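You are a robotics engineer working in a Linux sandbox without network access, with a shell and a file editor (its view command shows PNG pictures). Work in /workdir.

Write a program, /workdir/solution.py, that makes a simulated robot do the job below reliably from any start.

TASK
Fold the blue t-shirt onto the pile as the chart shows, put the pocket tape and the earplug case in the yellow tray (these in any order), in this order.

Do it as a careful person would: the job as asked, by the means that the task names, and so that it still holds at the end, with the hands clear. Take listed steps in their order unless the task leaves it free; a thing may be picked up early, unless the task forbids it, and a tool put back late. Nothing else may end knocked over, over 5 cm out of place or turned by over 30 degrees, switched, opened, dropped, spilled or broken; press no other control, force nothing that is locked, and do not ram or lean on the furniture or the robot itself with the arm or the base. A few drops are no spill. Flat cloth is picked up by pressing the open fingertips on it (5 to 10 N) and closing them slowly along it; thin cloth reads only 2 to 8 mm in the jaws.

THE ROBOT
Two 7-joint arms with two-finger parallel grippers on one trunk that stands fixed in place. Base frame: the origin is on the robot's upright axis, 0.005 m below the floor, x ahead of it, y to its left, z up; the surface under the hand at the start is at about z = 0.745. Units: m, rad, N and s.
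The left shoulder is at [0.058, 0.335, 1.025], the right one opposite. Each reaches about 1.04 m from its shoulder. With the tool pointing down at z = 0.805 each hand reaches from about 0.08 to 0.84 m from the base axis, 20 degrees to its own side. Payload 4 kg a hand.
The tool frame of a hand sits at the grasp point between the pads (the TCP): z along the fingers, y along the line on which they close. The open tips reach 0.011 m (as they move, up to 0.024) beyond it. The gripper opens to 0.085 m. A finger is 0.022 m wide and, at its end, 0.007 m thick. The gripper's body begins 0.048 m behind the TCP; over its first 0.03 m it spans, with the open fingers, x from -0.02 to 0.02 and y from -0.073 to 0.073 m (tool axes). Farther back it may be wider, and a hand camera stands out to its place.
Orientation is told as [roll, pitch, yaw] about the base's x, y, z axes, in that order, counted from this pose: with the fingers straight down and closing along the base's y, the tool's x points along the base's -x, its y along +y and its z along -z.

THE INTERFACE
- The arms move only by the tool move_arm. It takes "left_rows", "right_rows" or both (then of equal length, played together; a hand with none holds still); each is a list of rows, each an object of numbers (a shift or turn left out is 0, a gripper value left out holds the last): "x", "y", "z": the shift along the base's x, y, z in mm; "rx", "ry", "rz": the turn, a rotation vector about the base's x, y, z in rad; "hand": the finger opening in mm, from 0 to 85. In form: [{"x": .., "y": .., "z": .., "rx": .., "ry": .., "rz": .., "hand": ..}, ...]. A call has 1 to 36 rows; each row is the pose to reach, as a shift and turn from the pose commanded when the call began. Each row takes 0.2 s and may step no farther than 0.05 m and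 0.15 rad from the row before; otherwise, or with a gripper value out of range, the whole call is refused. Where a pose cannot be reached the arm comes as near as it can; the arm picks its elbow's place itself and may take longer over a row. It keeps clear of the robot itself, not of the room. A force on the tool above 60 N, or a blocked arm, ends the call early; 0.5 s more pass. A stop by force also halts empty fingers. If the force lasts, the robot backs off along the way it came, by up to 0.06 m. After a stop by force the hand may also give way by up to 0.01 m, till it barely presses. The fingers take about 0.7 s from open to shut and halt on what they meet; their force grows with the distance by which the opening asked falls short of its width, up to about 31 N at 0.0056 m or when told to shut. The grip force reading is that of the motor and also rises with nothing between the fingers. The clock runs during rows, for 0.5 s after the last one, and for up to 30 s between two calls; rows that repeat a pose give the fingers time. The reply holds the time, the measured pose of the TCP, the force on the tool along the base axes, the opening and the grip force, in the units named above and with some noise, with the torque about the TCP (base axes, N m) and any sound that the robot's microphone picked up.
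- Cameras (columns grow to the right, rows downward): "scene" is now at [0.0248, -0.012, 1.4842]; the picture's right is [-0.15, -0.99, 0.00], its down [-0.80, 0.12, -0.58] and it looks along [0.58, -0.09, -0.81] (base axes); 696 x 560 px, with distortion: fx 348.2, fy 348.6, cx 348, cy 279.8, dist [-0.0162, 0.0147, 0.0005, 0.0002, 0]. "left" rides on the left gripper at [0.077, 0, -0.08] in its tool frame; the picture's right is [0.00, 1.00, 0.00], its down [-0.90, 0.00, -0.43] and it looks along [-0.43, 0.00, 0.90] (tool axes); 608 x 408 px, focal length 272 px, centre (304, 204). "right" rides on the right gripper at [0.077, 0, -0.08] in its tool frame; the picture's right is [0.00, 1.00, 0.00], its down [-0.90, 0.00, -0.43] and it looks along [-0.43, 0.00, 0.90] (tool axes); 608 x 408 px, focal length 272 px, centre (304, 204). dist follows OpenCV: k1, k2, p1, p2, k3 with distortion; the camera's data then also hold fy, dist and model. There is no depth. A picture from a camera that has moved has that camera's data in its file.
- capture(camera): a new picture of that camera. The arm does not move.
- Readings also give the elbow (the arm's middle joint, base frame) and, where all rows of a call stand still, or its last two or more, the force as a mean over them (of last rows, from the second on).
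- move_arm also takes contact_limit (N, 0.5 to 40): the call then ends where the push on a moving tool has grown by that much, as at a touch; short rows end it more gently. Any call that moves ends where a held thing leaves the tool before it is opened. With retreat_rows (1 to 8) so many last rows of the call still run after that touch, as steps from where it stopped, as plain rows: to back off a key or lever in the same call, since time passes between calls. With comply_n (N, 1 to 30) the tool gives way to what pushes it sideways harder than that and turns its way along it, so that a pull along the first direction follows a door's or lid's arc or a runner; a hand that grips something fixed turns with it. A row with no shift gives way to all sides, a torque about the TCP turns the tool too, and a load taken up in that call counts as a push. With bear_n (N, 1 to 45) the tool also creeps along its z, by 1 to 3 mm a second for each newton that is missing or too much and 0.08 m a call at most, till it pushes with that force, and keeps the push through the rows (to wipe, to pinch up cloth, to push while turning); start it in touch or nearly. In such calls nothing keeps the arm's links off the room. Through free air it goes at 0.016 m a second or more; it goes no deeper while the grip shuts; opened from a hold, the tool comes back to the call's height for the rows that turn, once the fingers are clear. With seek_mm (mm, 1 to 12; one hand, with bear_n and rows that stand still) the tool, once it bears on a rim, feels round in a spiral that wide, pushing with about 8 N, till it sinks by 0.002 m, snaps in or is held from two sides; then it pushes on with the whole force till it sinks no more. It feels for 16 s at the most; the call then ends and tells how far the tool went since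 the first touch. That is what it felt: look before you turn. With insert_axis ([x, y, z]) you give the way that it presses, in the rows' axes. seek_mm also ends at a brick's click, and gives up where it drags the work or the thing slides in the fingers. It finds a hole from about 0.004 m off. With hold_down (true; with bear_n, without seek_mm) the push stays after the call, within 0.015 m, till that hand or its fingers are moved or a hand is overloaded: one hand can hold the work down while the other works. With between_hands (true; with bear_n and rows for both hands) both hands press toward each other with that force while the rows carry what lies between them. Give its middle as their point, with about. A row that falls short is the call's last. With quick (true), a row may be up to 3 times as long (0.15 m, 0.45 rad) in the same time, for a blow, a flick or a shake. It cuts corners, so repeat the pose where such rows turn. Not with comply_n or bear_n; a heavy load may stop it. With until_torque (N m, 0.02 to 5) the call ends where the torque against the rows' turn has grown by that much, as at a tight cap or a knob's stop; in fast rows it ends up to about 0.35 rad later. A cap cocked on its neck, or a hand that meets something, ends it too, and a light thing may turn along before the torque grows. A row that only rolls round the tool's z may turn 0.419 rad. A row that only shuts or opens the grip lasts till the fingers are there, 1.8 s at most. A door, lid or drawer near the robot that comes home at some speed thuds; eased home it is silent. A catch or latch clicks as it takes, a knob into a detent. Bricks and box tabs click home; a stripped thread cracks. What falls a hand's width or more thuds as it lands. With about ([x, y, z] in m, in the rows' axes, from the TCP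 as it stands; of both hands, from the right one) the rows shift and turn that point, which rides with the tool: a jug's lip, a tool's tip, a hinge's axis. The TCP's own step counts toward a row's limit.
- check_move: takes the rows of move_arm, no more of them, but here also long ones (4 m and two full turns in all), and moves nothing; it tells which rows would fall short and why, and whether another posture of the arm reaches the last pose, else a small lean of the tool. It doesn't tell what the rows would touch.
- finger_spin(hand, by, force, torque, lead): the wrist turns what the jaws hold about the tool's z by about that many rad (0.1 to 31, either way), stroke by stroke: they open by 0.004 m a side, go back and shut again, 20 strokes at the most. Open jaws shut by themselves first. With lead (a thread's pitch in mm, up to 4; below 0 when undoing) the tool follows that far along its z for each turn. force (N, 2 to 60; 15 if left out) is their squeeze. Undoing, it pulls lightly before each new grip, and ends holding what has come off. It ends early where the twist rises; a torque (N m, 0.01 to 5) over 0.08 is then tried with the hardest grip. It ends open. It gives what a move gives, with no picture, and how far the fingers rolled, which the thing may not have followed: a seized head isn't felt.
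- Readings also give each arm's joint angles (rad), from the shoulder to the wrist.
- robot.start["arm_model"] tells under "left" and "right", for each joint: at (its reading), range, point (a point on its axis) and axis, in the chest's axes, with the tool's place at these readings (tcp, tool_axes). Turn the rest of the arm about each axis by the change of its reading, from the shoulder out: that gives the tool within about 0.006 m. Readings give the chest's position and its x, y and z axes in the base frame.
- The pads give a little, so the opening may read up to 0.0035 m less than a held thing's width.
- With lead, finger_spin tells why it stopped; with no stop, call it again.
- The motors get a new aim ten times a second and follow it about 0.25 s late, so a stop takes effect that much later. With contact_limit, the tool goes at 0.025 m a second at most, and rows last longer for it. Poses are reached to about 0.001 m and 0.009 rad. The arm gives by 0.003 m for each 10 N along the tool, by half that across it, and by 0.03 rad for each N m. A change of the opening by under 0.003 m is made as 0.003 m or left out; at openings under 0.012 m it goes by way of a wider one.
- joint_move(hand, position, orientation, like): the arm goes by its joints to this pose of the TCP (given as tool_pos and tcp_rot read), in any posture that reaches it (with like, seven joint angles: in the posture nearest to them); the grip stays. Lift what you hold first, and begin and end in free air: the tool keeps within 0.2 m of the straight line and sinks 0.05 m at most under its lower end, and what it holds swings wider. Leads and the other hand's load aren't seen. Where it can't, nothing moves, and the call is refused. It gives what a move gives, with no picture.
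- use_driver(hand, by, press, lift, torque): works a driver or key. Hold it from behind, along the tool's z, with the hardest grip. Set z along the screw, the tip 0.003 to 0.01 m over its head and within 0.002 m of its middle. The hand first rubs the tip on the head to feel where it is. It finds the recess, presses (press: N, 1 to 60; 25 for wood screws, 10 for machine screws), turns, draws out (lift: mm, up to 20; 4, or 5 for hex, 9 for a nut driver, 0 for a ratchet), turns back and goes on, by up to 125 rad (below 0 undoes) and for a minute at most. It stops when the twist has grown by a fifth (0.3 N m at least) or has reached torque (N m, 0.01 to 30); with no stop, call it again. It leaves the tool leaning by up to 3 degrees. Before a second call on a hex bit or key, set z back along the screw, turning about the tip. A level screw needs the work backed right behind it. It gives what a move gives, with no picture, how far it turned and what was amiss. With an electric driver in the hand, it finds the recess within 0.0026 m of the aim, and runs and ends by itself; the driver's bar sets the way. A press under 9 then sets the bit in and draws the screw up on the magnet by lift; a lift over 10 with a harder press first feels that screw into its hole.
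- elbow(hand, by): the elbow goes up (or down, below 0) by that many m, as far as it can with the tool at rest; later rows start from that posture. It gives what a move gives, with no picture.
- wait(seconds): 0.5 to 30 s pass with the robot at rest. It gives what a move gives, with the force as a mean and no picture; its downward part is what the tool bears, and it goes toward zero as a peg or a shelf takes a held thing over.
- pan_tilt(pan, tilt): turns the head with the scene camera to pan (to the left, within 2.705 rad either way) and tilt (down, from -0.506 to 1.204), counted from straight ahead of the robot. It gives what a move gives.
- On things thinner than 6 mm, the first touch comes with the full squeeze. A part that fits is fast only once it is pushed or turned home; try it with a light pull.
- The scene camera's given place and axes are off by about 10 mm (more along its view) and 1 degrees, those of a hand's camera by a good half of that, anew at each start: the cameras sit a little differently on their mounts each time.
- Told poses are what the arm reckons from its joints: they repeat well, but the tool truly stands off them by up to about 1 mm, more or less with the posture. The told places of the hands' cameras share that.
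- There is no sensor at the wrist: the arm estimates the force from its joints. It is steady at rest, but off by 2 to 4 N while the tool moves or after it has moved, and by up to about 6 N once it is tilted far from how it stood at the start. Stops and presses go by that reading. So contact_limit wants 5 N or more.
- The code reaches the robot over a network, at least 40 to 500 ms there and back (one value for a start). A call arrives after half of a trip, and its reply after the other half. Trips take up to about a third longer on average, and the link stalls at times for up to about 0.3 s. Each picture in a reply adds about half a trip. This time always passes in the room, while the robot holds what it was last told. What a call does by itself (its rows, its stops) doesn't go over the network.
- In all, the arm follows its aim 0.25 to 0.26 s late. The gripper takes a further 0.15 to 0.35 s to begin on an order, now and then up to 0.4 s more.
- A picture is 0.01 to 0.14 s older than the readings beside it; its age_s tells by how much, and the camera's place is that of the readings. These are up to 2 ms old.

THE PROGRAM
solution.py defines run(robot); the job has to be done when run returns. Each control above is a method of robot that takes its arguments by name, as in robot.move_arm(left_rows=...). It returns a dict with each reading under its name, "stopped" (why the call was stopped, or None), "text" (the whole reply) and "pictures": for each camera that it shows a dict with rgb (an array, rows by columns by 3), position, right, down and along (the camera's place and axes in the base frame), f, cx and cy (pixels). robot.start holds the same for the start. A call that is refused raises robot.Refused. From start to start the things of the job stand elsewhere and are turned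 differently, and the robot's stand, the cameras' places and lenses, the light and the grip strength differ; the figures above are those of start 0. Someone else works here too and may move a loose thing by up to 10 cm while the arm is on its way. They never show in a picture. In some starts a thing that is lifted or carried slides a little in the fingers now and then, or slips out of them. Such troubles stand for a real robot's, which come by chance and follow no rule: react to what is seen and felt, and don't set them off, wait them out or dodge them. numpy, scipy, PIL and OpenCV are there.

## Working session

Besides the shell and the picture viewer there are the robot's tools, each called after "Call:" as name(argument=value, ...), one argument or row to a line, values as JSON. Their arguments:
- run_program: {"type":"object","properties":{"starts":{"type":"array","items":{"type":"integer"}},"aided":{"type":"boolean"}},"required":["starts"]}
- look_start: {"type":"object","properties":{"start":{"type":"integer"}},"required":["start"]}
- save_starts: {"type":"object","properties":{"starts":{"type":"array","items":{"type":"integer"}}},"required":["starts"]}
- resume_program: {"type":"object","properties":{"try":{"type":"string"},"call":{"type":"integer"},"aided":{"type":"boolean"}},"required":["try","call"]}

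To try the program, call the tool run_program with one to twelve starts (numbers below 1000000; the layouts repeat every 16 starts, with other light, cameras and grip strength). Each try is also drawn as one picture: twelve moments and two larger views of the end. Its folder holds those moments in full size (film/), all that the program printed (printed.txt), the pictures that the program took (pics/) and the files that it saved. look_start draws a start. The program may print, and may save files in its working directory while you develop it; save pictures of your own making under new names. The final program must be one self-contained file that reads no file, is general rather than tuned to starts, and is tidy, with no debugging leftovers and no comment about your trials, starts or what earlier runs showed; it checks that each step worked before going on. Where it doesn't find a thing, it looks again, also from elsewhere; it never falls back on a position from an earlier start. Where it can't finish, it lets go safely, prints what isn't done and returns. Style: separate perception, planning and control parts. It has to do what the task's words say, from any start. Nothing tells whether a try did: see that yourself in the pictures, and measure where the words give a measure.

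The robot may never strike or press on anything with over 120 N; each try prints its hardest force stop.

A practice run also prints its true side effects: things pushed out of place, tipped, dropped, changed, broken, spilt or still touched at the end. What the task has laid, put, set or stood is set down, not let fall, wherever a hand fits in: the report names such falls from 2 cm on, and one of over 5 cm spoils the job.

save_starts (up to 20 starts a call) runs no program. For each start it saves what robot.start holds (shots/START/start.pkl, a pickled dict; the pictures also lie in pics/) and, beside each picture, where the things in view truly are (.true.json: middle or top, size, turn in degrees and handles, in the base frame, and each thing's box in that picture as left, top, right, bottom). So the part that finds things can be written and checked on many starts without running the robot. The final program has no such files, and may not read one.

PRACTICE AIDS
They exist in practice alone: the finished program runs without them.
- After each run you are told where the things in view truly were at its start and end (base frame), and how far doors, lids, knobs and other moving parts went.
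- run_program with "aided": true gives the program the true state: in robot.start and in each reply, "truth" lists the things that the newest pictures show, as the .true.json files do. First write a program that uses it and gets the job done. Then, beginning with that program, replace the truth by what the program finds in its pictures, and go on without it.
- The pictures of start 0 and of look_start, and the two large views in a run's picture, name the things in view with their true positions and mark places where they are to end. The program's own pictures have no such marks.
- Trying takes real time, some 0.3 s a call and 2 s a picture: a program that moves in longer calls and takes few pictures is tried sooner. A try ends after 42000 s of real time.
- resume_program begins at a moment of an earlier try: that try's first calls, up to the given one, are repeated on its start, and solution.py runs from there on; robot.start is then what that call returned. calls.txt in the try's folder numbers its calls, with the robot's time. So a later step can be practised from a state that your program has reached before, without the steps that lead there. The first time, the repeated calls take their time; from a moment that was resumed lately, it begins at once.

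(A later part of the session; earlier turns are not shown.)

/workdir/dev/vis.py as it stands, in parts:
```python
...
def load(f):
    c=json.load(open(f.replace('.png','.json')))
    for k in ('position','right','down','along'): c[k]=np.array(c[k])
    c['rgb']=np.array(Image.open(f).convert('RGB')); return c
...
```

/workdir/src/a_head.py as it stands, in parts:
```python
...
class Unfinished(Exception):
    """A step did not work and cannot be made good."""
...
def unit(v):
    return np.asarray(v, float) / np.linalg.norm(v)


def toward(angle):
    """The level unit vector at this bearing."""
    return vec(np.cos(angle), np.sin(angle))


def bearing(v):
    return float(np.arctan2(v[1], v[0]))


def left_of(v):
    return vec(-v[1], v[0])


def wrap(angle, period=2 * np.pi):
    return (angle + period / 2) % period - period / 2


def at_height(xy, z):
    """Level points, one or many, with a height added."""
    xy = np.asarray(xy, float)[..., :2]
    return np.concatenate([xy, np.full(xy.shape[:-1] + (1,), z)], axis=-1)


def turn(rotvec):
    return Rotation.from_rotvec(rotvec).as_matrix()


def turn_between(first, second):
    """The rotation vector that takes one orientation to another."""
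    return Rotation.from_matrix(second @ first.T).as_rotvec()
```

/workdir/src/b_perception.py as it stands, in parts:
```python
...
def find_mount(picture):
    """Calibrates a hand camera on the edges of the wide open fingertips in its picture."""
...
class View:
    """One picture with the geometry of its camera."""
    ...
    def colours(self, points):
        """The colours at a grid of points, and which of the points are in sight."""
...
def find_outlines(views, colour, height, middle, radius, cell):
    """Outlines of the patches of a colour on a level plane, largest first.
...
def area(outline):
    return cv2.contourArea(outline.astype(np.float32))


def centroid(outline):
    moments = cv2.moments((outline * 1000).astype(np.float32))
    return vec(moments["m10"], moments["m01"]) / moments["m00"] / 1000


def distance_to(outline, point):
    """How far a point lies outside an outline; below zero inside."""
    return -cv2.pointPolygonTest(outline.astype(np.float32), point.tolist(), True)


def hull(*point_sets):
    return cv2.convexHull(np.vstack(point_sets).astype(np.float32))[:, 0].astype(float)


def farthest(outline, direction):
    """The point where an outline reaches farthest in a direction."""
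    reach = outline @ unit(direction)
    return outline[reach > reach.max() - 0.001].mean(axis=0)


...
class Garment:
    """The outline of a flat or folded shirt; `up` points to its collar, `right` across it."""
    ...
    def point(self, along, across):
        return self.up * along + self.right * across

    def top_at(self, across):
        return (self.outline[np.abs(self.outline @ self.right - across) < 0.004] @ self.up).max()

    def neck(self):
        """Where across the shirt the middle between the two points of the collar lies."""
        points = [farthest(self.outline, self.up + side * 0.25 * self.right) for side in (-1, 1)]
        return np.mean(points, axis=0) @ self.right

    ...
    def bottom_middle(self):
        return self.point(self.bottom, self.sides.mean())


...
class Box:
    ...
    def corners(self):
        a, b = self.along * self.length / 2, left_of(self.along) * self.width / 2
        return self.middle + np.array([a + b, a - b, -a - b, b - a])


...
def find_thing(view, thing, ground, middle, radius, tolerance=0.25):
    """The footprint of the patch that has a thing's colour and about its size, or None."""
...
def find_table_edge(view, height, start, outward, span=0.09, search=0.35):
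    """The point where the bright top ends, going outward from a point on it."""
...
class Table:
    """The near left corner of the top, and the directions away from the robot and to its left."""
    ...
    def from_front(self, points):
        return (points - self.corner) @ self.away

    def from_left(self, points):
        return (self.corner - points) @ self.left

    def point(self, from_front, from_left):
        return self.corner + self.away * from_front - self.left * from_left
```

View /tmp/a.png

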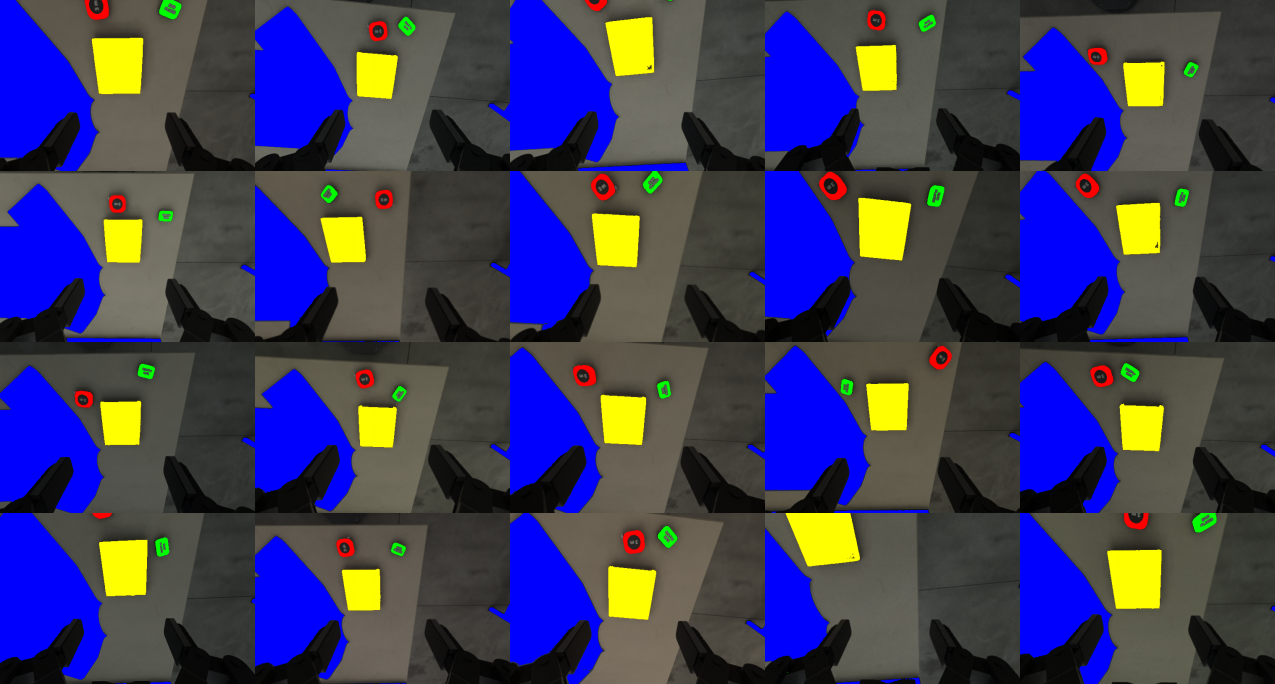

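```bash
cd /workdir/src && cat > c_planning.py <<'EOF'
# ======================================================================================
# Planning: grips, paths and free places, from geometry alone
# ======================================================================================

OPEN = 0.085
TIP_BEYOND_TCP = 0.024
PLY = 0.004
EDGE_GAP = 0.008


def tip_shortening(opening):
    """The fingers swing, so open tips reach less far than shut ones."""
    return float(np.interp(opening, [0.0, 0.02, 0.04, 0.06, 0.075, OPEN], [0.0, 0.0006, 0.0025, 0.006, 0.0097, 0.013]))


@dataclass(frozen=True)
class Pose:
    """A hand by the point between its shut fingertips and the bearing of its camera side.

    The fingers close across the heading. They point down, swung toward the heading by
    `lean` and to the left of it by `tilt`."""
    tip: np.ndarray
    heading: float
    opening: float = OPEN
    lean: float = 0.0
    tilt: float = 0.0

    def axes(self):
        swing = Rotation.from_euler("ZXY", [self.heading, self.tilt, -self.lean])
        return swing.as_matrix() @ np.diag([1.0, -1.0, -1.0])

    def moved(self, by=(0.0, 0.0), up=0.0, **changes):
        return replace(self, tip=self.tip + at_height(by, up), **changes)

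    def blend(self, other, share):
        def mix(name):
            return getattr(self, name) + (getattr(other, name) - getattr(self, name)) * share
        return Pose(mix("tip"), mix("heading"), other.opening, mix("lean"), mix("tilt"))


class Reach:
    """What one arm can reach: its wrist stays within a sphere about the shoulder."""

    def __init__(self, model, chest):
        joints = np.array(model["point"]) + chest
        self.shoulder = at_height(joints[0], joints[1][2])
        self.radius = np.linalg.norm(joints[3] - joints[1]) + np.linalg.norm(joints[5] - joints[3]) - 0.025
        self.hand_length = np.linalg.norm(model["tcp"] + chest - joints[5]) + TIP_BEYOND_TCP

    def bearing_of(self, point):
        return bearing(point[:2] - self.shoulder[:2])

    def holds(self, tip, axes):
        return np.linalg.norm(tip - axes[:, 2] * self.hand_length - self.shoulder) <= self.radius

    def leaning(self, pose, most=1.0):
        """The pose with the least added lean that is within reach, or None."""
        poses = (replace(pose, lean=lean) for lean in np.arange(pose.lean, most, 0.02))
        return next((p for p in poses if self.holds(p.tip, p.axes())), None)

    def tool_frame(self, pose):
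        """TCP and axes of a pose; the fingers swing outward as far as the reach demands."""
        axes = pose.axes()
        hinge = unit(np.cross(axes[:, 2], pose.tip - self.shoulder))
        for _ in range(300):
            if self.holds(pose.tip, axes):
                break
            axes = turn(hinge * 0.004) @ axes
        return pose.tip - axes[:, 2] * TIP_BEYOND_TCP, axes

    def heading_along(self, point, direction):
        """Of the two headings along a line, the one that faces away from the shoulder."""
        return self.bearing_of(point) + wrap(bearing(direction) - self.bearing_of(point), np.pi)


def viewing_pose(camera, heading=0.0, ahead=0.0):
    """The pose that puts the hand camera here, looking down and `ahead` along the heading."""
    pose = Pose(np.zeros(3), heading, lean=CAMERA_PITCH + ahead)
    return replace(pose, tip=camera + pose.axes() @ (UP * TIP_BEYOND_TCP - CAMERA_IN_TOOL))


@dataclass(frozen=True)
class Bite:
    """A grip on the cloth's edge next to a corner.

    One finger stands on the cloth at `anchor`; the other comes from beyond the edge, from
    the side `outward`, and turns a strip of width `depth` up between the pads."""
    corner: np.ndarray
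    corner_points: np.ndarray
    outward: np.ndarray
    depth: float
    plies: int
    anchor: np.ndarray = None

    def fitted(self, outline, within=0.07):
        """This bite placed on an outline, or None if the corner is not there."""
        near = outline[np.linalg.norm(outline - self.corner, axis=1) < within]
        if len(near) < 20:
            return None
        corner, sideways = farthest(near, self.corner_points), left_of(self.outward)
        out, side = (near - corner) @ self.outward, (near - corner) @ sideways
        span = np.clip(side[out > -self.depth], -0.04, 0.04)
        middle = (span.min() + span.max()) / 2
        edge = out[np.abs(side - middle) < 0.012].max()
        return replace(self, corner=corner, anchor=corner + sideways * middle + self.outward * (edge - self.depth))

    def open_pose(self, reach, ground):
        opening = self.depth + EDGE_GAP
        middle = self.anchor + self.outward * opening / 2
        heading = reach.heading_along(middle, left_of(self.outward))
        pose = reach.leaning(Pose(at_height(middle, ground + self.plies * PLY), heading, opening))
        return pose and pose.moved(toward(heading) * 0.009 * np.sin(pose.lean), 0.011 * np.sin(pose.lean))


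def choose_bite(reach, outline, corner, corner_points, outward, ground, plies, depth=0.024):
    """A bite as square to the fold as the reach allows: turned round the corner, the hand can lean."""
    options = []
    for swing in np.radians(np.arange(-60, 61, 5)):
        direction = toward(bearing(outward) + swing)
        if direction @ unit(corner_points) > 0.65:
            bite = Bite(corner, unit(corner_points), direction, depth, plies).fitted(outline)
            pose = bite and bite.open_pose(reach, ground)
            if pose:
                options.append((swing ** 2 + 2 * pose.lean ** 2, bite))
    if not options:
        raise Unfinished("a corner of the shirt is out of reach")
    return min(options, key=lambda option: option[0])[1]


def mirrored(vector, normal):
    return vector - 2 * (vector @ normal) * normal


def arch(angle, roundness):
    """A point on an arch of unit size, between a gable (roundness 1) and a half circle (2)."""
    c, s = np.cos(angle), abs(np.sin(angle))
    return vec(c, s) / (abs(c) ** roundness + s ** roundness) ** (1 / roundness)


def fold_path(start, outward, target, normal, roundness, count=16):
    """Carries a gripped edge over the crease; the hand turns so that the edge lands mirrored."""
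    half = (target - start.tip)[:2] / 2
    swing = wrap(bearing(-mirrored(outward, normal)) - bearing(outward))
    path = []
    for share in np.linspace(0, 1, count + 1)[1:]:
        back, high = arch(np.pi * share, roundness)
        rise = high * (np.linalg.norm(half) - 0.004) + share * (target[2] - start.tip[2])
        path.append(start.moved(half * (1 - back), rise, heading=start.heading + swing * share))
    return path


def smoothing_path(start, outward, bite, height):
    """Lets go, and strokes the strip that stood between the pads flat with the inner finger."""
    held = bite.plies * PLY
    opened = start.moved(outward * 0.005, opening=held + 0.012)
    low = replace(opened, tip=at_height(opened.tip, height + 0.011 * abs(np.sin(start.lean))), tilt=0.0)
    return [replace(start, opening=opened.opening), opened, low.moved(outward * 0.008),
            low.moved(outward * (bite.depth + 0.004)), low.moved(outward * (bite.depth + 0.008), 0.012),
            low.moved(outward * (bite.depth + 0.008), 0.05)]


def turn_over_paths(starts, depth, bundle, pile, pile_top):
    """Lifts the folded shirt by its crease, turns it and lays it print up on the pile."""
    hanging = bundle.length - depth
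    first = bundle.bottom_middle() + bundle.up * depth
    last = pile.bottom_middle() + pile.up * depth
    swing = wrap(bearing(pile.up) - bearing(-bundle.up))
    ground = np.mean([pose.tip[2] for pose in starts.values()])
    high = pile_top + hanging + 0.02
    stations = [(first + bundle.up * 0.02, ground + 0.4 * hanging, 0.0, 0.0),
                (first + bundle.up * 0.02, high, 0.35, 0.45),
                (last + pile.up * (hanging + 0.03), high, 1.0, 1.25),
                (last + pile.up * (hanging + 0.03), high - 0.045, 1.0, 1.25)]
    for angle in np.linspace(np.pi / 2, 0, 13)[1:]:
        laid, up = arch(angle, 1.3)
        stations.append((last + pile.up * (1 - laid) * (hanging + 0.01),
                         pile_top + 0.018 + up * (hanging - 0.035), 1.0, 0.25 + up))
    paths = {}
    for hand, start in starts.items():
        offset = ((start.tip[:2] - first) @ bundle.right) * bundle.right
        side = np.sign(left_of(toward(start.heading)) @ -bundle.up)
        paths[hand] = [replace(start, tip=at_height(middle, z) + turn(UP * swing * share) @ at_height(offset, 0),
                               heading=start.heading + swing * share, tilt=side * tilt)
                       for middle, z, share, tilt in stations]
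    return paths


def gap_between(first, second):
    """The least distance between two convex footprints; below zero if they overlap."""
    edges = np.vstack([np.roll(shape, 1, axis=0) - shape for shape in (first, second)])
    normals = np.array([left_of(unit(edge)) for edge in edges]).T
    a, b = first @ normals, second @ normals
    return max((a.min(axis=0) - b.max(axis=0)).max(), (b.min(axis=0) - a.max(axis=0)).max())


def finger_room(box, closing):
    """The footprint of the open fingers round a small thing."""
    return Box(box.middle, closing, np.ptp(box.corners() @ closing) + 0.055, 0.028).corners()


def choose_closing(box, obstacles):
    """The line to close on: across the thing's width, unless the other way is clearly freer."""
    def room(closing):
        return min([0.012] + [gap_between(finger_room(box, closing), o) for o in obstacles])
    across = left_of(box.along)
    return box.along if room(box.along) > room(across) + 0.002 else across


def parking_place(box, closing, table, obstacles):
    """A free spot along the table's left edge for a small thing, as near the front as can be."""
    along = table.away if abs(box.along @ closing) > 0.7 else table.left
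    spots = [replace(box, middle=table.point(front, 0.048), along=along) for front in np.arange(0.048, 0.3, 0.005)]

    def room(spot):
        shape = hull(spot.corners(), finger_room(spot, table.away))
        return min([0.008] + [gap_between(shape, o) for o in obstacles])
    return max(spots, key=room)


EOF
cat > d_control.py <<'EOF'
# ======================================================================================
# Control: moving the hands, touching and looking
# ======================================================================================

POINTING_DOWN = np.diag([-1.0, 1.0, -1.0])
ROWS_PER_CALL = 36


class Arms:
    """Drives the robot through poses and keeps its latest readings."""

    def __init__(self, robot):
        self.robot = robot
        self.reading = start = robot.start
        self.reach = {h: Reach(start["arm_model"][h], vec(*start["chest position"])) for h in HANDS}
        self.mount = {h: find_mount(start["pictures"][h]) for h in HANDS}
        self.pose = {h: Pose(self.tip(h), bearing(self.frame(h)[1][:, 0])) for h in HANDS}

    def frame(self, hand):
        axes = Rotation.from_euler("xyz", self.reading[hand + "_tcp_rot"]).as_matrix() @ POINTING_DOWN
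        return vec(*self.reading[hand + "_tool_pos"]), axes

    def tip(self, hand):
        tcp, axes = self.frame(hand)
        return tcp + axes[:, 2] * TIP_BEYOND_TCP

    def width(self, hand):
        return self.reading[hand + "_width"]

    def view(self, camera):
        return View(self.robot.capture(camera=camera)["pictures"][camera], self.mount.get(camera))

    def swing_to(self, hand, pose):
        """Goes by the joints to a pose in free air, ending with the elbow up and outward."""
        reach, side = self.reach[hand], 1 if hand == "right" else -1
        tcp, axes = reach.tool_frame(pose)
        ahead = reach.bearing_of(tcp)
        like = [side * ahead - 0.3, 0.7, -0.5, 1.4, 0.35, 0.95, side * wrap(pose.heading - ahead)]
        angles = Rotation.from_matrix(axes @ POINTING_DOWN).as_euler("xyz")
        self.reading = self.robot.joint_move(hand=hand, position=tcp.tolist(), orientation=angles.tolist(), like=like)
        self.pose[hand] = replace(pose, opening=self.pose[hand].opening)

    def follow(self, paths, step=0.045, **options):
        """Moves hands together through their poses; tells whether they got to the end."""
        rows = self.subdivided(paths, step)
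        for first in range(0, len(rows), ROWS_PER_CALL):
            part = rows[first:first + ROWS_PER_CALL]
            shifts = {hand + "_rows": [self.row(hand, poses[hand]) for poses in part] for hand in paths}
            self.reading = self.robot.move_arm(**shifts, **options)
            arrived = not self.reading["stopped"]
            for hand in paths:
                tip = self.tip(hand)
                arrived &= np.linalg.norm(part[-1][hand].tip - tip) < (0.02 if "bear_n" in options else 0.008)
                nearest = min(reversed(part), key=lambda poses: np.linalg.norm(poses[hand].tip - tip))
                self.pose[hand] = replace((part[-1] if arrived else nearest)[hand], tip=tip)
            if not arrived:
                return False
        return True

    def subdivided(self, paths, step):
        """The paths cut into rows that neither step nor turn too far."""
        rows, last = [], {hand: self.pose[hand] for hand in paths}
        for goals in zip(*paths.values()):
            goals = {hand: self.unwound(hand, last[hand], goal) for hand, goal in zip(paths, goals)}
            count = 1
            while True:
                part = [{h: last[h].blend(goals[h], k / count) for h in paths} for k in range(count + 1)]
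                stride = max(self.stride(h, [poses[h] for poses in part], step) for h in paths)
                if stride <= 1:
                    break
                count = max(count + 1, int(count * stride))
            rows, last = rows + part[1:], goals
        return rows

    def unwound(self, hand, last, goal):
        """The goal with its heading counted on from the last one, not passing the wrist's stop."""
        swing = wrap(goal.heading - last.heading)
        if abs(swing) > 1.2:
            before, after = (self.reach[hand].bearing_of(pose.tip) for pose in (last, goal))
            swing = after + wrap(goal.heading - after) - before - wrap(last.heading - before)
        return replace(goal, heading=last.heading + swing)

    def stride(self, hand, poses, step):
        frames = [self.reach[hand].tool_frame(pose) for pose in poses]
        return max(max(np.linalg.norm(b[0] - a[0]) / step, np.linalg.norm(turn_between(a[1], b[1])) / 0.125)
                   for a, b in zip(frames, frames[1:]))

    def row(self, hand, pose):
        (tcp, axes), (goal, goal_axes) = self.frame(hand), self.reach[hand].tool_frame(pose)
        values = [*(goal - tcp) * 1000, *turn_between(axes, goal_axes), pose.opening * 1000]
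        return dict(zip(("x", "y", "z", "rx", "ry", "rz", "hand"), map(float, values)))

    def move(self, paths, step=0.045, **options):
        if not self.follow(paths, step, **options):
            raise Unfinished(f"a move fell short ({self.reading['stopped'] or 'out of reach'})")

    def travel(self, goals, clear):
        """Takes empty hands to their goals, keeping the fingertips above the height `clear`."""
        def raised(pose):
            return pose.moved(up=max(0.0, clear - pose.tip[2]))
        if self.follow({h: [raised(self.pose[h]), raised(goal), goal] for h, goal in goals.items()}):
            return
        for hand, goal in goals.items():
            self.swing_to(hand, raised(goal).moved(up=0.05))
        self.move({hand: [raised(goal), goal] for hand, goal in goals.items()})

    def feel_down(self, hand, most):
        """Lowers a hand till it touches; gives the height of its tips, or None with no touch."""
        self.follow({hand: [self.pose[hand].moved(up=-most)]}, step=0.004, contact_limit=6)
        return self.tip(hand)[2] if self.reading["stopped"] else None

    def press(self, hands, force):
        self.move({hand: [self.pose[hand]] * 3 for hand in hands}, bear_n=force)

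    def set_opening(self, hand, opening):
        self.follow({hand: [replace(self.pose[hand], opening=opening)] * 2})


EOF
cat > e_job.py <<'EOF'
# ======================================================================================
# The job: each step looks, plans, acts and checks
# ======================================================================================

NOMINAL_GROUND = 0.745


class Job:
    def __init__(self, robot):
        self.arms = Arms(robot)
        self.ground = NOMINAL_GROUND
        self.boxes = {}

    # ---- looking -------------------------------------------------------------------

    def travel(self, **goals):
        self.arms.travel(goals, self.ground + 0.09)

    def look(self, **cameras):
        """Views from the named hands; each is given a level place, a height and a slant."""
        self.travel(**{hand: viewing_pose(at_height(xy, self.ground + height), ahead=ahead)
                       for hand, (xy, height, ahead) in cameras.items()})
        return [self.arms.view(hand) for hand in cameras]

    def rest_pose(self, hand):
        shoulder = self.arms.reach[hand].shoulder
        return Pose(at_height(shoulder[:2] + vec(0.33, 0.2 * np.sign(shoulder[1])), self.ground + 0.3), 0.0)

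    def cloth_outline(self, views, height, inside, radius=0.6, cell=0.002):
        outlines = [o for o in find_outlines(views, is_blue, height, inside, radius, cell) if area(o) > 0.002]
        if not outlines:
            raise Unfinished("the shirt is not to be seen")
        return min(outlines, key=lambda outline: distance_to(outline, inside))

    def survey(self):
        arms = self.arms
        for hand in HANDS:
            arms.swing_to(hand, self.rest_pose(hand))
        scene = arms.view("scene")
        rough = Garment(find_outlines([scene], is_blue, self.ground, vec(0.7, -0.2), 0.7, 0.004)[0])
        spot = rough.point(rough.bottom + 0.2, rough.sides[0] - 0.075)
        if rough.right[0] < 0:
            raise Unfinished("the shirt does not lie with its collar to the left")
        view, = self.look(right=(spot - vec(0.03, 0), 0.4, 0.0))
        edge = find_table_edge(view, self.ground, spot + rough.right * 0.1, -rough.right)
        self.travel(right=Pose(at_height(edge + rough.right * 0.06, self.ground + 0.035), 0.0, 0.0))
        self.ground = arms.feel_down("right", 0.08)

        middle = rough.middle()
        ends = {"left": middle + rough.up * 0.24, "right": middle - rough.up * 0.22}
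        near = self.look(**{h: (ends[h] - vec(0.33, 0), 0.46, 0.0) for h in HANDS})
        far = self.look(**{h: (ends[h] - vec(0.04, 0), 0.44, 0.3) for h in HANDS})
        self.shirt = shirt = Garment(self.cloth_outline(near + far, self.ground + PLY, middle))

        fronts = [find_table_edge(view, self.ground, shirt.point(along, shirt.sides[0] - 0.03), -shirt.right)
                  for view, along in zip(near, (shirt.top, shirt.bottom + 0.15))]
        side = find_table_edge(near[0], self.ground, shirt.point(shirt.top + 0.05, shirt.sides[0] + 0.2), shirt.up)
        left = unit(fronts[0] - fronts[1])
        self.table = Table(fronts[0] + left * ((side - fronts[0]) @ left), -left_of(left), left)
        for thing in (TAPE, CASE, TRAY):
            self.boxes[thing] = find_thing(scene, thing, self.ground, vec(0.7, -0.2), 0.8, 0.6)

        patches = [o for o in find_outlines(near[1:], is_blue, self.ground + 0.03, ends["right"], 0.7, 0.004)
                   if distance_to(shirt.outline, centroid(o)) > 0.03]
        self.pile_top = self.ground + 0.04
        pile = self.measure_pile(centroid(patches[0]))
        self.travel(right=Pose(at_height(pile.middle() - pile.up * 0.06, self.pile_top + 0.05), 0.0, 0.0))
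        self.pile_top = arms.feel_down("right", 0.08)
        self.pile_home = self.pile = self.measure_pile(pile.middle())

    def measure_pile(self, middle, above=0.0):
        views = self.look(right=(middle - vec(0.1, 0), 0.48, 0.0))
        return Garment(self.cloth_outline(views, self.pile_top + above - 0.008, middle, 0.35, 0.0015), self.table.away)

    def measure_shirt(self, middle, plies):
        up = self.shirt.up
        views = self.look(left=(middle + up * 0.2 - vec(0.03, 0), 0.46, 0.0),
                          right=(middle - up * 0.2 - vec(0.08, 0), 0.46, 0.0))
        self.shirt = Garment(self.cloth_outline(views, self.ground + plies * PLY * 0.7, middle), up)
        return self.shirt

    def locate(self, thing):
        """Looks at a thing from above, and wider afield if it is not where it was."""
        for height, radius in ((0.3, 0.25), (0.48, 0.5), (0.3, 0.25), (0.3, 0.25)):
            guess = self.boxes[thing].middle
            view, = self.look(left=(guess - vec(0.03, 0), height, 0.0))
            box = find_thing(view, thing, self.ground, guess, radius)
            self.boxes[thing] = box or self.boxes[thing]
            if box and np.linalg.norm(box.middle - guess) < 0.05:
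                return box
        raise Unfinished(f"the {thing.name} is not to be seen")

    # ---- small things and the tray -------------------------------------------------

    def footprints(self, without):
        return [box.corners() for thing, box in self.boxes.items() if thing is not without]

    def pick_up(self, thing):
        arms, reach = self.arms, self.arms.reach["left"]
        for _ in range(5):
            box = self.locate(thing)
            closing = choose_closing(box, self.footprints(thing))
            size = thing.length if abs(closing @ box.along) > 0.7 else thing.width
            grip = Pose(at_height(box.middle, self.ground + 0.005 - tip_shortening(size)),
                        reach.heading_along(box.middle, left_of(closing)), size + 0.02)
            self.travel(left=grip.moved(up=0.05, opening=OPEN))
            close = find_thing(arms.view("left"), thing, self.ground, box.middle, 0.1)
            if not close or np.linalg.norm(close.middle - box.middle) > 0.008:
                continue
            grip = grip.moved(closing * ((close.middle - box.middle) @ closing))
            if arms.follow({"left": [grip.moved(up=0.04), grip]}, step=0.005, contact_limit=8):
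                arms.set_opening("left", size - 0.008)
                if abs(arms.width("left") - size) < 0.005:
                    return closing
                arms.set_opening("left", grip.opening)
        raise Unfinished(f"the {thing.name} could not be gripped")

    def put_down(self, thing, place, closing, floor):
        arms = self.arms
        start, width = arms.pose["left"], arms.width("left")
        heading = arms.reach["left"].heading_along(place, left_of(closing))
        end = replace(start, tip=at_height(place, start.tip[2] + floor), heading=heading)
        lift = TRAY.height + 0.009
        arms.follow({"left": [start.moved(up=lift), end.moved(up=lift - floor)]}, step=0.03)
        arms.follow({"left": [end.moved(up=-0.002)]}, step=0.004, contact_limit=6)
        arms.set_opening("left", width + 0.014)
        arms.move({"left": [arms.pose["left"].moved(up=0.06)]})
        self.boxes[thing] = replace(self.boxes[thing], middle=place)

    def slide_tray(self, target):
        arms, reach = self.arms, self.arms.reach["left"]
        for _ in range(4):
            tray = self.locate(TRAY)
            if np.linalg.norm(tray.middle - target) < 0.012:
                return
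            inward = tray.along * np.sign(tray.along @ self.table.away)
            wall = tray.middle - inward * (TRAY.length - TRAY_WALL) / 2
            grip = Pose(at_height(wall, self.ground + 0.011), reach.heading_along(wall, left_of(inward)), 0.028)
            self.travel(left=grip.moved(up=0.03))
            if arms.follow({"left": [grip]}, step=0.005, contact_limit=8):
                arms.set_opening("left", 0.0)
                held = arms.pose["left"]
                shift = target - tray.middle
                arms.follow({"left": [held.moved(up=0.002), held.moved(shift, 0.002), held.moved(shift)]}, step=0.02)
                arms.set_opening("left", grip.opening)
                self.boxes[TRAY] = replace(tray, middle=target)
        raise Unfinished("the tray could not be moved")

    def make_room(self):
        shirt, table = self.shirt, self.table
        self.travel(right=self.rest_pose("right"))
        for thing in (TAPE, CASE, TRAY):
            self.locate(thing)
        self.tray_home = tray = self.boxes[TRAY]
        collar = shirt.point(shirt.top, shirt.sides[0])
        self.margin = max(0.118, table.from_left(collar) - (0.27 - collar[1]))
        aside = table.point(table.from_front(shirt.middle()) + 0.01, 0.085)
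        lane = hull(tray.corners(), tray.corners() + aside - tray.middle)
        for thing in sorted((TAPE, CASE), key=lambda t: table.from_left(self.boxes[t].middle)):
            for _ in range(4):
                shape = self.boxes[thing].corners()
                if table.from_left(shape).max() < self.margin - 0.025 and gap_between(shape, lane) > 0.006:
                    break
                closing = self.pick_up(thing)
                spot = parking_place(self.boxes[thing], closing, table, self.footprints(thing) + [lane])
                self.put_down(thing, spot.middle, table.away, 0.0)
                self.locate(thing)
        self.slide_tray(aside)

    def fill_tray(self):
        self.travel(right=self.rest_pose("right"))
        self.slide_tray(self.tray_home.middle)
        for thing, end in ((TAPE, 1), (CASE, -1)):
            tray = self.locate(TRAY)
            along = tray.along * np.sign(tray.along @ self.table.away)
            self.pick_up(thing)
            self.put_down(thing, tray.middle + along * end * 0.034, left_of(along), TRAY_FLOOR)
        self.travel(left=self.rest_pose("left"))

    # ---- the shirt -----------------------------------------------------------------

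    def bite_at(self, hand, corner, corner_points, outward, plies, **more):
        return choose_bite(self.arms.reach[hand], self.shirt.outline, corner, corner_points, outward,
                           self.ground, plies, **more)

    def pinch(self, bites):
        arms = self.arms
        self.travel(**{h: b.open_pose(arms.reach[h], self.ground).moved(up=0.06, opening=OPEN)
                       for h, b in bites.items()})
        for hand, bite in bites.items():
            height = self.ground + bite.plies * PLY * 0.7
            outline = self.cloth_outline([arms.view(hand)], height, bite.anchor, 0.12, 0.0007)
            bites[hand] = bite.fitted(outline, 0.05)
        poses = {h: b.open_pose(arms.reach[h], self.ground) for h, b in bites.items()}
        arms.move({h: [p.moved(up=0.04), p.moved(up=0.02), p.moved(up=0.01), p] for h, p in poses.items()})
        arms.press(bites, 7)
        paths = {}
        for hand, bite in bites.items():
            start, held = arms.pose[hand], bite.plies * PLY
            paths[hand] = [start.moved(-bite.outward * (start.opening - max(gap, held)) / 2, opening=gap)
                           for gap in [*np.linspace(start.opening, 0, 7)[1:], 0.0, 0.0]]
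        arms.move(paths, bear_n=7)
        return bites

    def fold(self, bites, targets, normal, plies, roundness):
        arms = self.arms
        paths = {}
        for h, bite in bites.items():
            height = self.ground + plies[h] * PLY + 0.004 + 0.011 * np.sin(arms.pose[h].lean)
            paths[h] = fold_path(arms.pose[h], bite.outward, at_height(targets[h], height), normal, roundness)
        arms.move(paths, step=0.04)
        arms.move({h: smoothing_path(arms.pose[h], mirrored(bite.outward, normal), bite, self.ground + plies[h] * PLY)
                   for h, bite in bites.items()}, step=0.02)

    def side_bites(self, side):
        shirt = self.shirt
        outward = shirt.right * side
        sleeve_points = outward + 0.27 * shirt.up
        hem = shirt.point(shirt.bottom, shirt.sides[(side + 1) // 2])
        return {"left": self.bite_at("left", farthest(shirt.outline, sleeve_points), sleeve_points, outward, 1),
                "right": self.bite_at("right", hem, outward - shirt.up, outward, 1)}

    def fold_near_side(self):
        arms, shirt = self.arms, self.shirt
        crease = (shirt.neck() + shirt.sides.mean()) / 2 - self.pile.width / 2 + 0.006
        ends = np.array([shirt.point(along, crease) for along in (shirt.bottom, shirt.top)])
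        draw = min(self.table.from_front(ends).min() - 0.015, ends[:, 0].max() - 0.33)
        bites = self.pinch(self.side_bites(-1))
        shift = -shirt.right * draw + shirt.up * 0.01
        flat = {h: arms.pose[h].moved(shift) for h in HANDS}
        targets = {h: flat[h].tip[:2] + 2 * (crease - draw - flat[h].tip[:2] @ shirt.right) * shirt.right for h in HANDS}
        paths = {}
        for h in HANDS:
            path = fold_path(flat[h], bites[h].outward, at_height(targets[h], self.ground + 3 * PLY), shirt.right, 1.45)
            reach = np.linalg.norm(targets[h] - flat[h].tip[:2]) / 2
            raised = flat[h].moved(shirt.right * reach * 0.10, reach * 0.4)
            paths[h] = [raised.moved(-shift), raised] + path[2:]
        arms.move(paths, step=0.04)
        arms.move({h: smoothing_path(arms.pose[h], mirrored(bite.outward, shirt.right), bite, self.ground + 2 * PLY)
                   for h, bite in bites.items()}, step=0.02)
        self.measure_shirt(shirt.middle() + shift + shirt.right * 0.05, 1)

    def centre_shirt(self):
        arms, shirt = self.arms, self.shirt
        across = shirt.neck() + 0.02
        shift = self.table.left * (self.table.from_left(shirt.point(shirt.top, across)) - self.margin)
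        spot = shirt.point(shirt.top - 0.06, across)
        self.travel(left=Pose(at_height(spot, self.ground + PLY + 0.002 - tip_shortening(OPEN)), bearing(-shirt.up)))
        arms.press(["left"], 5)
        arms.move({"left": [arms.pose["left"].moved(shift)]}, step=0.02, bear_n=5)
        self.measure_shirt(shirt.middle() + shift, 1)

    def fold_far_side(self):
        shirt = self.shirt
        crease = shirt.sides[0] + self.pile.width - 0.01
        bites = self.pinch(self.side_bites(1))
        tips = {h: self.arms.pose[h].tip[:2] for h in HANDS}
        targets = {h: tip + 2 * (crease - tip @ shirt.right) * shirt.right for h, tip in tips.items()}
        self.fold(bites, targets, shirt.right, {"left": 3, "right": 2}, 1.45)
        self.measure_shirt(shirt.middle() - shirt.right * 0.05, 2)

    def fold_hem_up(self):
        shirt = self.shirt
        bites = self.pinch({h: self.bite_at(h, shirt.point(shirt.bottom, across), side * shirt.right - shirt.up, -shirt.up, 2)
                            for h, across, side in zip(HANDS, shirt.sides, (-1, 1))})
        shoulders = min(shirt.top_at(shirt.sides[0] + 0.02), shirt.top_at(shirt.sides[1] - 0.02))
        crease = (shirt.bottom + shoulders - 0.008) / 2
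        tips = {h: self.arms.pose[h].tip[:2] for h in HANDS}
        targets = {h: tip + 2 * (crease - tip @ shirt.up) * shirt.up for h, tip in tips.items()}
        self.fold(bites, targets, shirt.up, {"left": 4, "right": 4}, 1.25)
        self.measure_shirt(shirt.point((crease + shirt.top) / 2, shirt.sides.mean()) - shirt.up * 0.1, 4)

    def draw_pile_near(self):
        arms, shirt, table = self.arms, self.shirt, self.table
        pile = self.measure_pile(self.pile.middle())
        shift = table.left * (table.from_left(pile.outline).min() - table.from_left(shirt.outline).max() - 0.06)
        shift -= table.away * (table.from_front(pile.outline).min() - 0.01)
        spot = pile.middle() + unit(shift) * 0.07
        self.travel(right=Pose(at_height(spot, self.pile_top + 0.004 - tip_shortening(OPEN)), bearing(-shift)))
        arms.press(["right"], 5)
        arms.move({"right": [arms.pose["right"].moved(shift)]}, step=0.015, bear_n=5)
        self.pile = self.measure_pile(pile.middle() + shift)

    def turn_onto_pile(self):
        arms, shirt, pile = self.arms, self.shirt, self.pile
        depth = 0.034
        bites = self.pinch({h: self.bite_at(h, shirt.point(shirt.bottom, across), side * shirt.right - shirt.up, -shirt.up, 4, depth=depth)
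                            for h, across, side in zip(("right", "left"), shirt.sides, (-1, 1))})
        arms.move(turn_over_paths(dict(arms.pose), depth, shirt, pile, self.pile_top), step=0.035)
        arms.move({h: smoothing_path(arms.pose[h], -pile.up, bite, self.pile_top + 4 * PLY)
                   for h, bite in bites.items()}, step=0.02)
        self.arms.travel({"left": self.rest_pose("left")}, self.pile_top + 0.1)
        self.measure_pile(pile.middle(), 0.016)

    def push_pile_back(self):
        arms, pile = self.arms, self.pile
        shift = self.pile_home.middle() - pile.middle()
        way = unit(shift)
        contact = pile.middle() - way * pile.width / 2 / (way @ pile.right)
        pose = Pose(at_height(contact + pile.right * 0.003, self.ground + 0.011 - tip_shortening(OPEN)), bearing(pile.right), lean=0.5)
        self.arms.travel({"right": pose.moved(-way * 0.035)}, self.pile_top + 0.08)
        arms.move({"right": [pose.moved(shift)]}, step=0.02)
        arms.move({"right": [pose.moved(shift - way * 0.03, 0.005)]})
        self.measure_pile(self.pile_home.middle(), 0.016)

    def steps(self):
        return [self.survey, self.make_room, self.fold_near_side, self.centre_shirt, self.fold_far_side,
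                self.fold_hem_up, self.draw_pile_near, self.turn_onto_pile, self.push_pile_back, self.fill_tray]


def run(robot):
    for step in Job(robot).steps():
        step()
EOF
cd /workdir/dev; cat > wrap.py <<'EOF'

# ---------------- development wrapper ----------------
import pickle, time, traceback, base64, zlib, os
np.set_printoptions(precision=3, suppress=True, linewidth=200)
class Spy:
    def __init__(s, robot):
        s._r=robot; s.start=robot.start; s.Refused=robot.Refused; s.n=0; s.t0=time.time(); s.truth={}; s.log=open('log.txt','w'); s.k=0; s.tag=''
    def say(s,*a): print(*a,file=s.log,flush=True)
    def __getattr__(s,name):
        def f(**kw):
            try: r=getattr(s._r,name)(**kw)
            except Exception as e: s.say('REFUSED',name,e); raise
            s.n+=1
            for t in r.get('truth',[]):
                if 'centre' in t: s.truth[t['name']+(str(t['foot_top_z'][0]>s.ground+0.01) if t['name'].startswith('folded') else '')]=t
            if name=='capture':
                s.say(f'{s.n} capture',kw['camera'])
                p=r['pictures'][kw['camera']]
                cv2.imwrite(f"v{s.n:03d}_{s.tag}_{kw['camera']}.jpg",p['rgb'][...,::-1],[1,92])
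                pickle.dump({k:v for k,v in p.items() if k!='rgb'},open(f"v{s.n:03d}.pkl",'wb'))
            else:
                odd=[l for l in r['text'].split('\n') if not l.startswith(('left_','right_','time','chest','head','left joints','right joints','truth'))]
                s.say(f"{s.n} {name} t={r['time']} real={time.time()-s.t0:.0f}",{k:(len(v) if k.endswith('rows') else v) for k,v in kw.items() if k not in('position','orientation','like')},*odd)
                for h in HANDS:
                    if h+'_rows' in kw or kw.get('hand')==h: s.say('     ',h[0],r[h+'_tool_pos'],'F',r[h+'_force'],'w',r[h+'_width'],'g',r[h+'_grip_force'],'q',np.round(r[h+'_joint angles'],1))
            return r
        return f
def describe(job,spy):
    for k in ('shirt','pile'):
        g=getattr(job,k,None)
        if g is not None: spy.say(f'  seen {k}: middle',g.middle(),f'dir {np.degrees(bearing(g.up)):.1f} L {g.length:.3f} W {g.width:.3f} neckoff {g.neck()-g.sides.mean():.3f}')
    spy.say('  ground',job.ground,getattr(job,'pile_top',0),getattr(job,'table',0))
    for k,t in spy.truth.items(): spy.say('  true',k,{a:b for a,b in t.items() if a not in('name','box','size')})
def film(job,spy,cams=('left','right','scene')):
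    for c in cams: spy.capture(camera=c)
def run(robot):
    spy=Spy(robot); spy.ground=0.74
    if STATE:
        job=pickle.loads(zlib.decompress(base64.b64decode(STATE))); job.arms.robot=spy
        job.arms.reading=spy.wait(seconds=0.5); spy.ground=job.ground
    else: job=Job(spy)
    hook(job,spy)
    steps=job.steps()
    for i,step in list(enumerate(steps))[FIRST:LAST]:
        spy.tag=f's{i}'; spy.say('=== STEP',i,step.__name__)
        try: step()
        except Exception as e:
            spy.say(traceback.format_exc()); print('FAILED in',step.__name__,repr(e)); film(job,spy); describe(job,spy); break
        spy.ground=job.ground; describe(job,spy)
        job.arms.robot=None; rd=job.arms.reading; job.arms.reading=None
        pickle.dump(job,open(f'state{i+1}_call{spy.n}.pkl','wb')); job.arms.robot=spy; job.arms.reading=rd
    print('real',round(time.time()-spy.t0))
def hook(job,spy): pass
import sys,types
if __name__ not in sys.modules or getattr(sys.modules[__name__],'Job',None) is not Job:
    pass
_m=types.ModuleType('sol'); sys.modules['sol']=_m
for _k,_v in list(globals().items()):
    if isinstance(_v,(type,types.FunctionType)) and _v.__module__==__name__: _v.__module__='sol'; setattr(_m,_k,_v)
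EOF
cat > build.py <<'EOF'
"""build.py final | dev FIRST LAST [state.pkl|-] [hook.py ...]"""
import sys,glob,base64,zlib
src=''.join(open(f).read() for f in sorted(glob.glob('/workdir/src/*.py')))
if sys.argv[1]=='dev':
    st=None
    if len(sys.argv)>4 and sys.argv[4]!='-': st=base64.b64encode(zlib.compress(open(sys.argv[4],'rb').read())).decode()
    src+=open('/workdir/dev/wrap.py').read()+f'\nFIRST,LAST={sys.argv[2]},{sys.argv[3]}\nSTATE={st!r}\n'
    for f in sys.argv[5:]: src+=open(f).read()
compile(src,'solution.py','exec'); open('/workdir/solution.py','w').write(src)
EOF
cat > h_film.py <<'EOF'
def hook(job,spy):
    old=Arms.move
    def move(self,paths,step=0.045,**o):
        n=len(next(iter(paths.values())))
        if len(paths)==2 and n>=14 and not o:
            film(job,spy,('left','right'))
            cuts=[0,2,4,9,n] if spy.tag=='s7' else [0,n//2,n]
            for a,b in zip(cuts,cuts[1:]):
                old(self,{h:p[a:b] for h,p in paths.items()},step); film(job,spy)
        else: old(self,paths,step,**o)
    Arms.move=move
EOF
python3 build.py dev 0 2
```

```text
(no output)
```

Call:
run_program(
  starts=[4,12],
  aided=true,
)

```text
start 4: the program ran to its end; ended at 100 s after 47 calls; force stops 0; side effects: ww tray was pushed out of place; picture: runs/007_start4/film.png
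truly, at the start (base frame, m): blue t-shirt middle [0.759, -0.153, 0.735], its own corners (two of the hem, then the upper outer ends) [[1.018, -0.513, 0.734], [0.521, -0.527, 0.734], [0.392, 0.019, 0.734], [1.116, 0.04, 0.734]], the middle of its top edge [0.75, 0.16, 0.734], 100% lying open; pocket tape middle [0.455, 0.119, 0.745], turned -89.0 degrees; yellow tray top [0.552, 0.266, 0.736], turned -88.0 degrees; earplug case middle [0.497, 0.417, 0.742], turned -22.0 degrees; yellow tray middle [0.552, 0.266, 0.747], turned -88.0 degrees
truly, at the end (base frame, m): blue t-shirt middle [0.759, -0.153, 0.735], its own corners (two of the hem, then the upper outer ends) [[1.018, -0.513, 0.734], [0.521, -0.527, 0.734], [0.392, 0.019, 0.734], [1.116, 0.04, 0.734]], the middle of its top edge [0.75, 0.16, 0.734], 100% lying open; pocket tape middle [0.38, 0.421, 0.745], turned 91.0 degrees; yellow tray top [0.753, 0.402, 0.736], turned -87.0 degrees; earplug case middle [0.497, 0.417, 0.742], turned -22.0 degrees; yellow tray middle [0.753, 0.402, 0.747], turned -87.0 degrees; folded t-shirt middle [0.583, -0.704, 0.762], turned -89.0 degrees; folded t-shirt middle [0.601, -0.712, 0.742], turned -91.0 degrees
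real 86

start 12: the program ran to its end; ended at 138 s after 66 calls; force stops 0; side effects: ww tray was pushed out of place; picture: runs/007_start12/film.png
truly, at the start (base frame, m): blue t-shirt middle [0.762, -0.294, 0.747], its own corners (two of the hem, then the upper outer ends) [[0.992, -0.673, 0.747], [0.495, -0.649, 0.747], [0.41, -0.094, 0.747], [1.133, -0.13, 0.746]], the middle of its top edge [0.778, 0.019, 0.747], 100% lying open; pocket tape middle [0.456, 0.038, 0.758], turned -86.0 degrees; yellow tray top [0.589, 0.14, 0.749], turned -93.0 degrees; earplug case middle [0.491, 0.26, 0.755], turned -162.0 degrees; yellow tray middle [0.589, 0.14, 0.76], turned -93.0 degrees
truly, at the end (base frame, m): blue t-shirt middle [0.762, -0.294, 0.747], its own corners (two of the hem, then the upper outer ends) [[0.992, -0.673, 0.747], [0.495, -0.649, 0.747], [0.41, -0.094, 0.747], [1.133, -0.13, 0.746]], the middle of its top edge [0.778, 0.019, 0.747], 100% lying open; pocket tape middle [0.519, 0.317, 0.758], turned 90.0 degrees; yellow tray top [0.801, 0.262, 0.749], turned -93.0 degrees; earplug case middle [0.434, 0.315, 0.755], turned -93.0 degrees; yellow tray middle [0.801, 0.262, 0.76], turned -93.0 degrees
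real 117
```

```bash
cd /workdir/runs; ls 007_start4 | grep -v '^v' | tr '\n' ' '; for s in 4 12; do grep -E "seen|ground" 007_start$s/log.txt | head -3; grep -E "^[0-9]+ " 007_start$s/log.txt | grep -E "\} ." | cut -c1-260; done; sed -n 1,26p 007_start4/log.txt | cut -c1-150
```

```text
calls.txt film film.png log.txt pics printed.txt solution.py state1_call19.pkl state2_call47.pkl   seen shirt: middle [ 0.76  -0.173] dir 91.6 L 0.692 W 0.492 neckoff -0.003
  seen pile: middle [ 0.582 -0.706] dir 1.4 L 0.351 W 0.270 neckoff -0.002
  ground 0.732200587997599 0.771600239999344 Table(corner=array([0.331, 0.47 ]), away=array([0.999, 0.032]), left=array([-0.032,  0.999]))
7 move_arm t=24.2 real=18 {'right_rows': 21, 'contact_limit': 6} stopped in row 15 (right hand): the force on the tool changed by as much as was asked; the commanded pose now lies on the row's line, as far along as the tool got
17 move_arm t=42.1 real=34 {'right_rows': 21, 'contact_limit': 6} stopped in row 16 (right hand): the force on the tool changed by as much as was asked; the commanded pose now lies on the row's line, as far along as the tool got
34 move_arm t=74.5 real=64 {'left_rows': 11, 'contact_limit': 6} stopped in row 11 (left hand): the force on the tool changed by as much as was asked; the commanded pose now lies on the row's line, as far along as the tool got
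  seen shirt: middle [ 0.762 -0.31 ] dir 87.2 L 0.698 W 0.490 neckoff 0.000
  seen pile: middle [ 0.576 -0.845] dir 4.4 L 0.349 W 0.269 neckoff -0.003
  ground 0.745100047999984 0.7840002399993441 Table(corner=array([0.388, 0.369]), away=array([ 0.999, -0.049]), left=array([0.049, 0.999]))
7 move_arm t=21.6 real=16 {'right_rows': 21, 'contact_limit': 6} stopped in row 11 (right hand): the force on the tool changed by as much as was asked; the commanded pose now lies on the row's line, as far along as the tool got
17 move_arm t=40.7 real=33 {'right_rows': 21, 'contact_limit': 6} stopped in row 16 (right hand): the force on the tool changed by as much as was asked; the commanded pose now lies on the row's line, as far along as the tool got
31 move_arm t=64.2 real=53 {'left_rows': 12, 'contact_limit': 8} stopped in row 12 (left hand): the force on the tool changed by as much as was asked; the commanded pose now lies on the row's line, as far along as the tool got
41 move_arm t=83.6 real=71 {'left_rows': 11, 'contact_limit': 6} stopped in row 11 (left hand): the force on the tool changed by as much as was asked; the commanded pose now lies on the row's line, as far along as the tool got
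=== STEP 0 survey
1 joint_move t=8.2 real=5 {'hand': 'left'}
      l [0.3895, 0.5303, 1.0685] F [0.3, -1.0, -0.1] w 0.0851 g 0.0 q [-1.2  0.3 -0.8  1.6  0.2  1.4  0.4]
2 joint_move t=15.0 real=10 {'hand': 'right'}
      r [0.3898, -0.5302, 1.0688] F [-0.8, 0.0, 1.3] w 0.0851 g 0.1 q [-1.2  0.3 -0.8  1.6  0.2  1.4  0.3]
3 capture scene
4 move_arm t=17.2 real=13 {'right_rows': 7}
      r [0.3722, -0.3118, 1.0396] F [-0.6, 0.9, 3.6] w 0.0851 g 0.1 q [-1.1 -0.4 -0.7  2.2 -0.6  0.9  0.6]
5 capture right
6 move_arm t=20.6 real=15 {'right_rows': 8}
      r [0.4175, -0.3137, 0.8035] F [-1.2, 0.7, 0.3] w 0.0 g 23.3 q [-2.5 -0.7 -2.2  2.1 -0.8  0.8  0.9]
7 move_arm t=24.2 real=18 {'right_rows': 21, 'contact_limit': 6} stopped in row 15 (right hand): the force on the tool changed by as much as was asked
      r [0.4176, -0.313, 0.7562] F [-1.8, -0.4, 2.2] w 0.0 g 24.0 q [-2.6 -0.8 -2.3  2.1 -1.   0.7  1. ]
8 move_arm t=27.9 real=21 {'left_rows': 15, 'right_rows': 15}
      l [0.3782, 0.0679, 1.0866] F [1.6, -0.2, 0.4] w 0.0851 g 0.1 q [-1.1 -0.6 -1.3  1.8 -0.4  1.1 -0.2]
      r [0.3853, -0.3915, 1.0865] F [-0.9, -0.4, 1.0] w 0.0848 g 0.0 q [-1.3 -0.4 -0.7  2.  -0.6  1.1  0.9]
9 capture left
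10 capture right
11 move_arm t=32.0 real=25 {'left_rows': 10, 'right_rows': 10}
      l [0.7007, 0.0701, 1.0615] F [0.9, 1.6, -0.4] w 0.0851 g 0.2 q [-2.  -0.8 -1.9  1.4 -0.8  0.7  0.1]
      r [0.7075, -0.3903, 1.0611] F [0.7, 0.4, 1.9] w 0.0848 g 0.0 q [-0.6  0.5 -0.8  1.6  0.6  0.5 -0.4]
12 capture left
13 capture right
14 move_arm t=35.7 real=28 {'right_rows': 12}
      r [0.4404, -0.7084, 1.107] F [-0.1, -0.2, 1.1] w 0.0848 g 0.0 q [-1.7  0.6 -1.2  1.3  0.3  1.2  0.6]
15 capture right
```

```bash
cd /workdir; grep -A1 -E "^(29|31|32|35|36|37) " runs/007_start12/log.txt | cut -c1-120; cat > dev/lib.py <<'EOF'
import sys,glob,types,pickle,json,os,re
from PIL import Image
_m=types.ModuleType('sol'); sys.modules['sol']=_m
exec(''.join(open(f).read() for f in sorted(glob.glob('/workdir/src/*.py'))),_m.__dict__)
globals().update({k:v for k,v in _m.__dict__.items() if not k.startswith('__')})
np.set_printoptions(precision=3,suppress=True,linewidth=170)
def state(run,i=None):
    fs=sorted(glob.glob(f'/workdir/runs/{run}/state{i or "*"}_*.pkl'),key=lambda f:int(re.search(r'state(\d+)',f)[1]))
    return pickle.load(open(fs[-1],'rb'))
def view(run,n,job):
    f=glob.glob(f'/workdir/runs/{run}/v{n:03d}_*.jpg')[0]; p=pickle.load(open(f'/workdir/runs/{run}/v{n:03d}.pkl','rb'))
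    p['rgb']=np.array(Image.open(f)); return View(p,job.arms.mount.get(f[:-4].split('_')[-1]))
def topview(v,z,mid,r,cell=0.001,lines=()):
    s=np.arange(r,-r,-cell); g=at_height(np.stack(np.meshgrid(s,s,indexing='ij'),-1)+mid,z)
    im=v.colours(g)[0].astype(np.uint8).copy()
    for pts,col in lines: cv2.polylines(im,[np.round(((mid+r-pts)/cell)[:,::-1]).astype(np.int32)],True,col,1)
    return im
def save(ims,cols,f='/tmp/a.png'):
    while len(ims)%cols: ims.append(ims[0]*0)
    Image.fromarray(np.vstack([np.hstack(ims[i:i+cols]) for i in range(0,len(ims),cols)])).save(f)
EOF
cat > /tmp/t.py <<'EOF'
exec(open('/workdir/dev/lib.py').read())
ims=[]
for run,c,y in (('007_start4',(0.583,-0.704),1),('007_start12',(0.578,-0.843),5)):
    j=state(run,1); v=view(run,19,j)
    ims.append(topview(v,j.pile_top-0.008,j.pile.middle(),0.24,0.0008,[(j.pile.outline,(255,0,0)),(Box(vec(*c),toward(np.radians(y)),0.372,0.286).corners(),(0,255,0))]))
save(ims,2)
EOF
python3 /tmp/t.py
```

```text
29 move_arm t=61.0 real=50 {'left_rows': 13}
      l [0.4951, 0.2603, 0.8208] F [0.5, 0.0, -1.2] w 0.0853 g 0.2 q [-0.5  0.9 -1.1  1.8  1.   1.1  0.2]
--
31 move_arm t=64.2 real=53 {'left_rows': 12, 'contact_limit': 8} stopped in row 12 (left hand): the force on the tool ch
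      l [0.4918, 0.2598, 0.7819] F [0.0, -1.6, 0.9] w 0.0663 g 0.0 q [-0.5  1.  -1.   1.9  1.   1.   0.2]
32 move_arm t=67.6 real=56 {'left_rows': 14}
      l [0.4284, 0.2603, 0.9395] F [1.0, -2.6, -1.7] w 0.0853 g 0.1 q [-0.6  0.2 -1.   2.3  0.7  0.4 -0.9]
--
35 capture left
36 move_arm t=73.1 real=60 {'left_rows': 9}
      l [0.5487, 0.2671, 0.8207] F [-0.3, -0.5, 0.9] w 0.0853 g 0.0 q [-0.3  0.8 -0.8  1.6  0.7  1.  -0.9]
37 capture left
38 move_arm t=76.1 real=63 {'left_rows': 11, 'contact_limit': 8}
```

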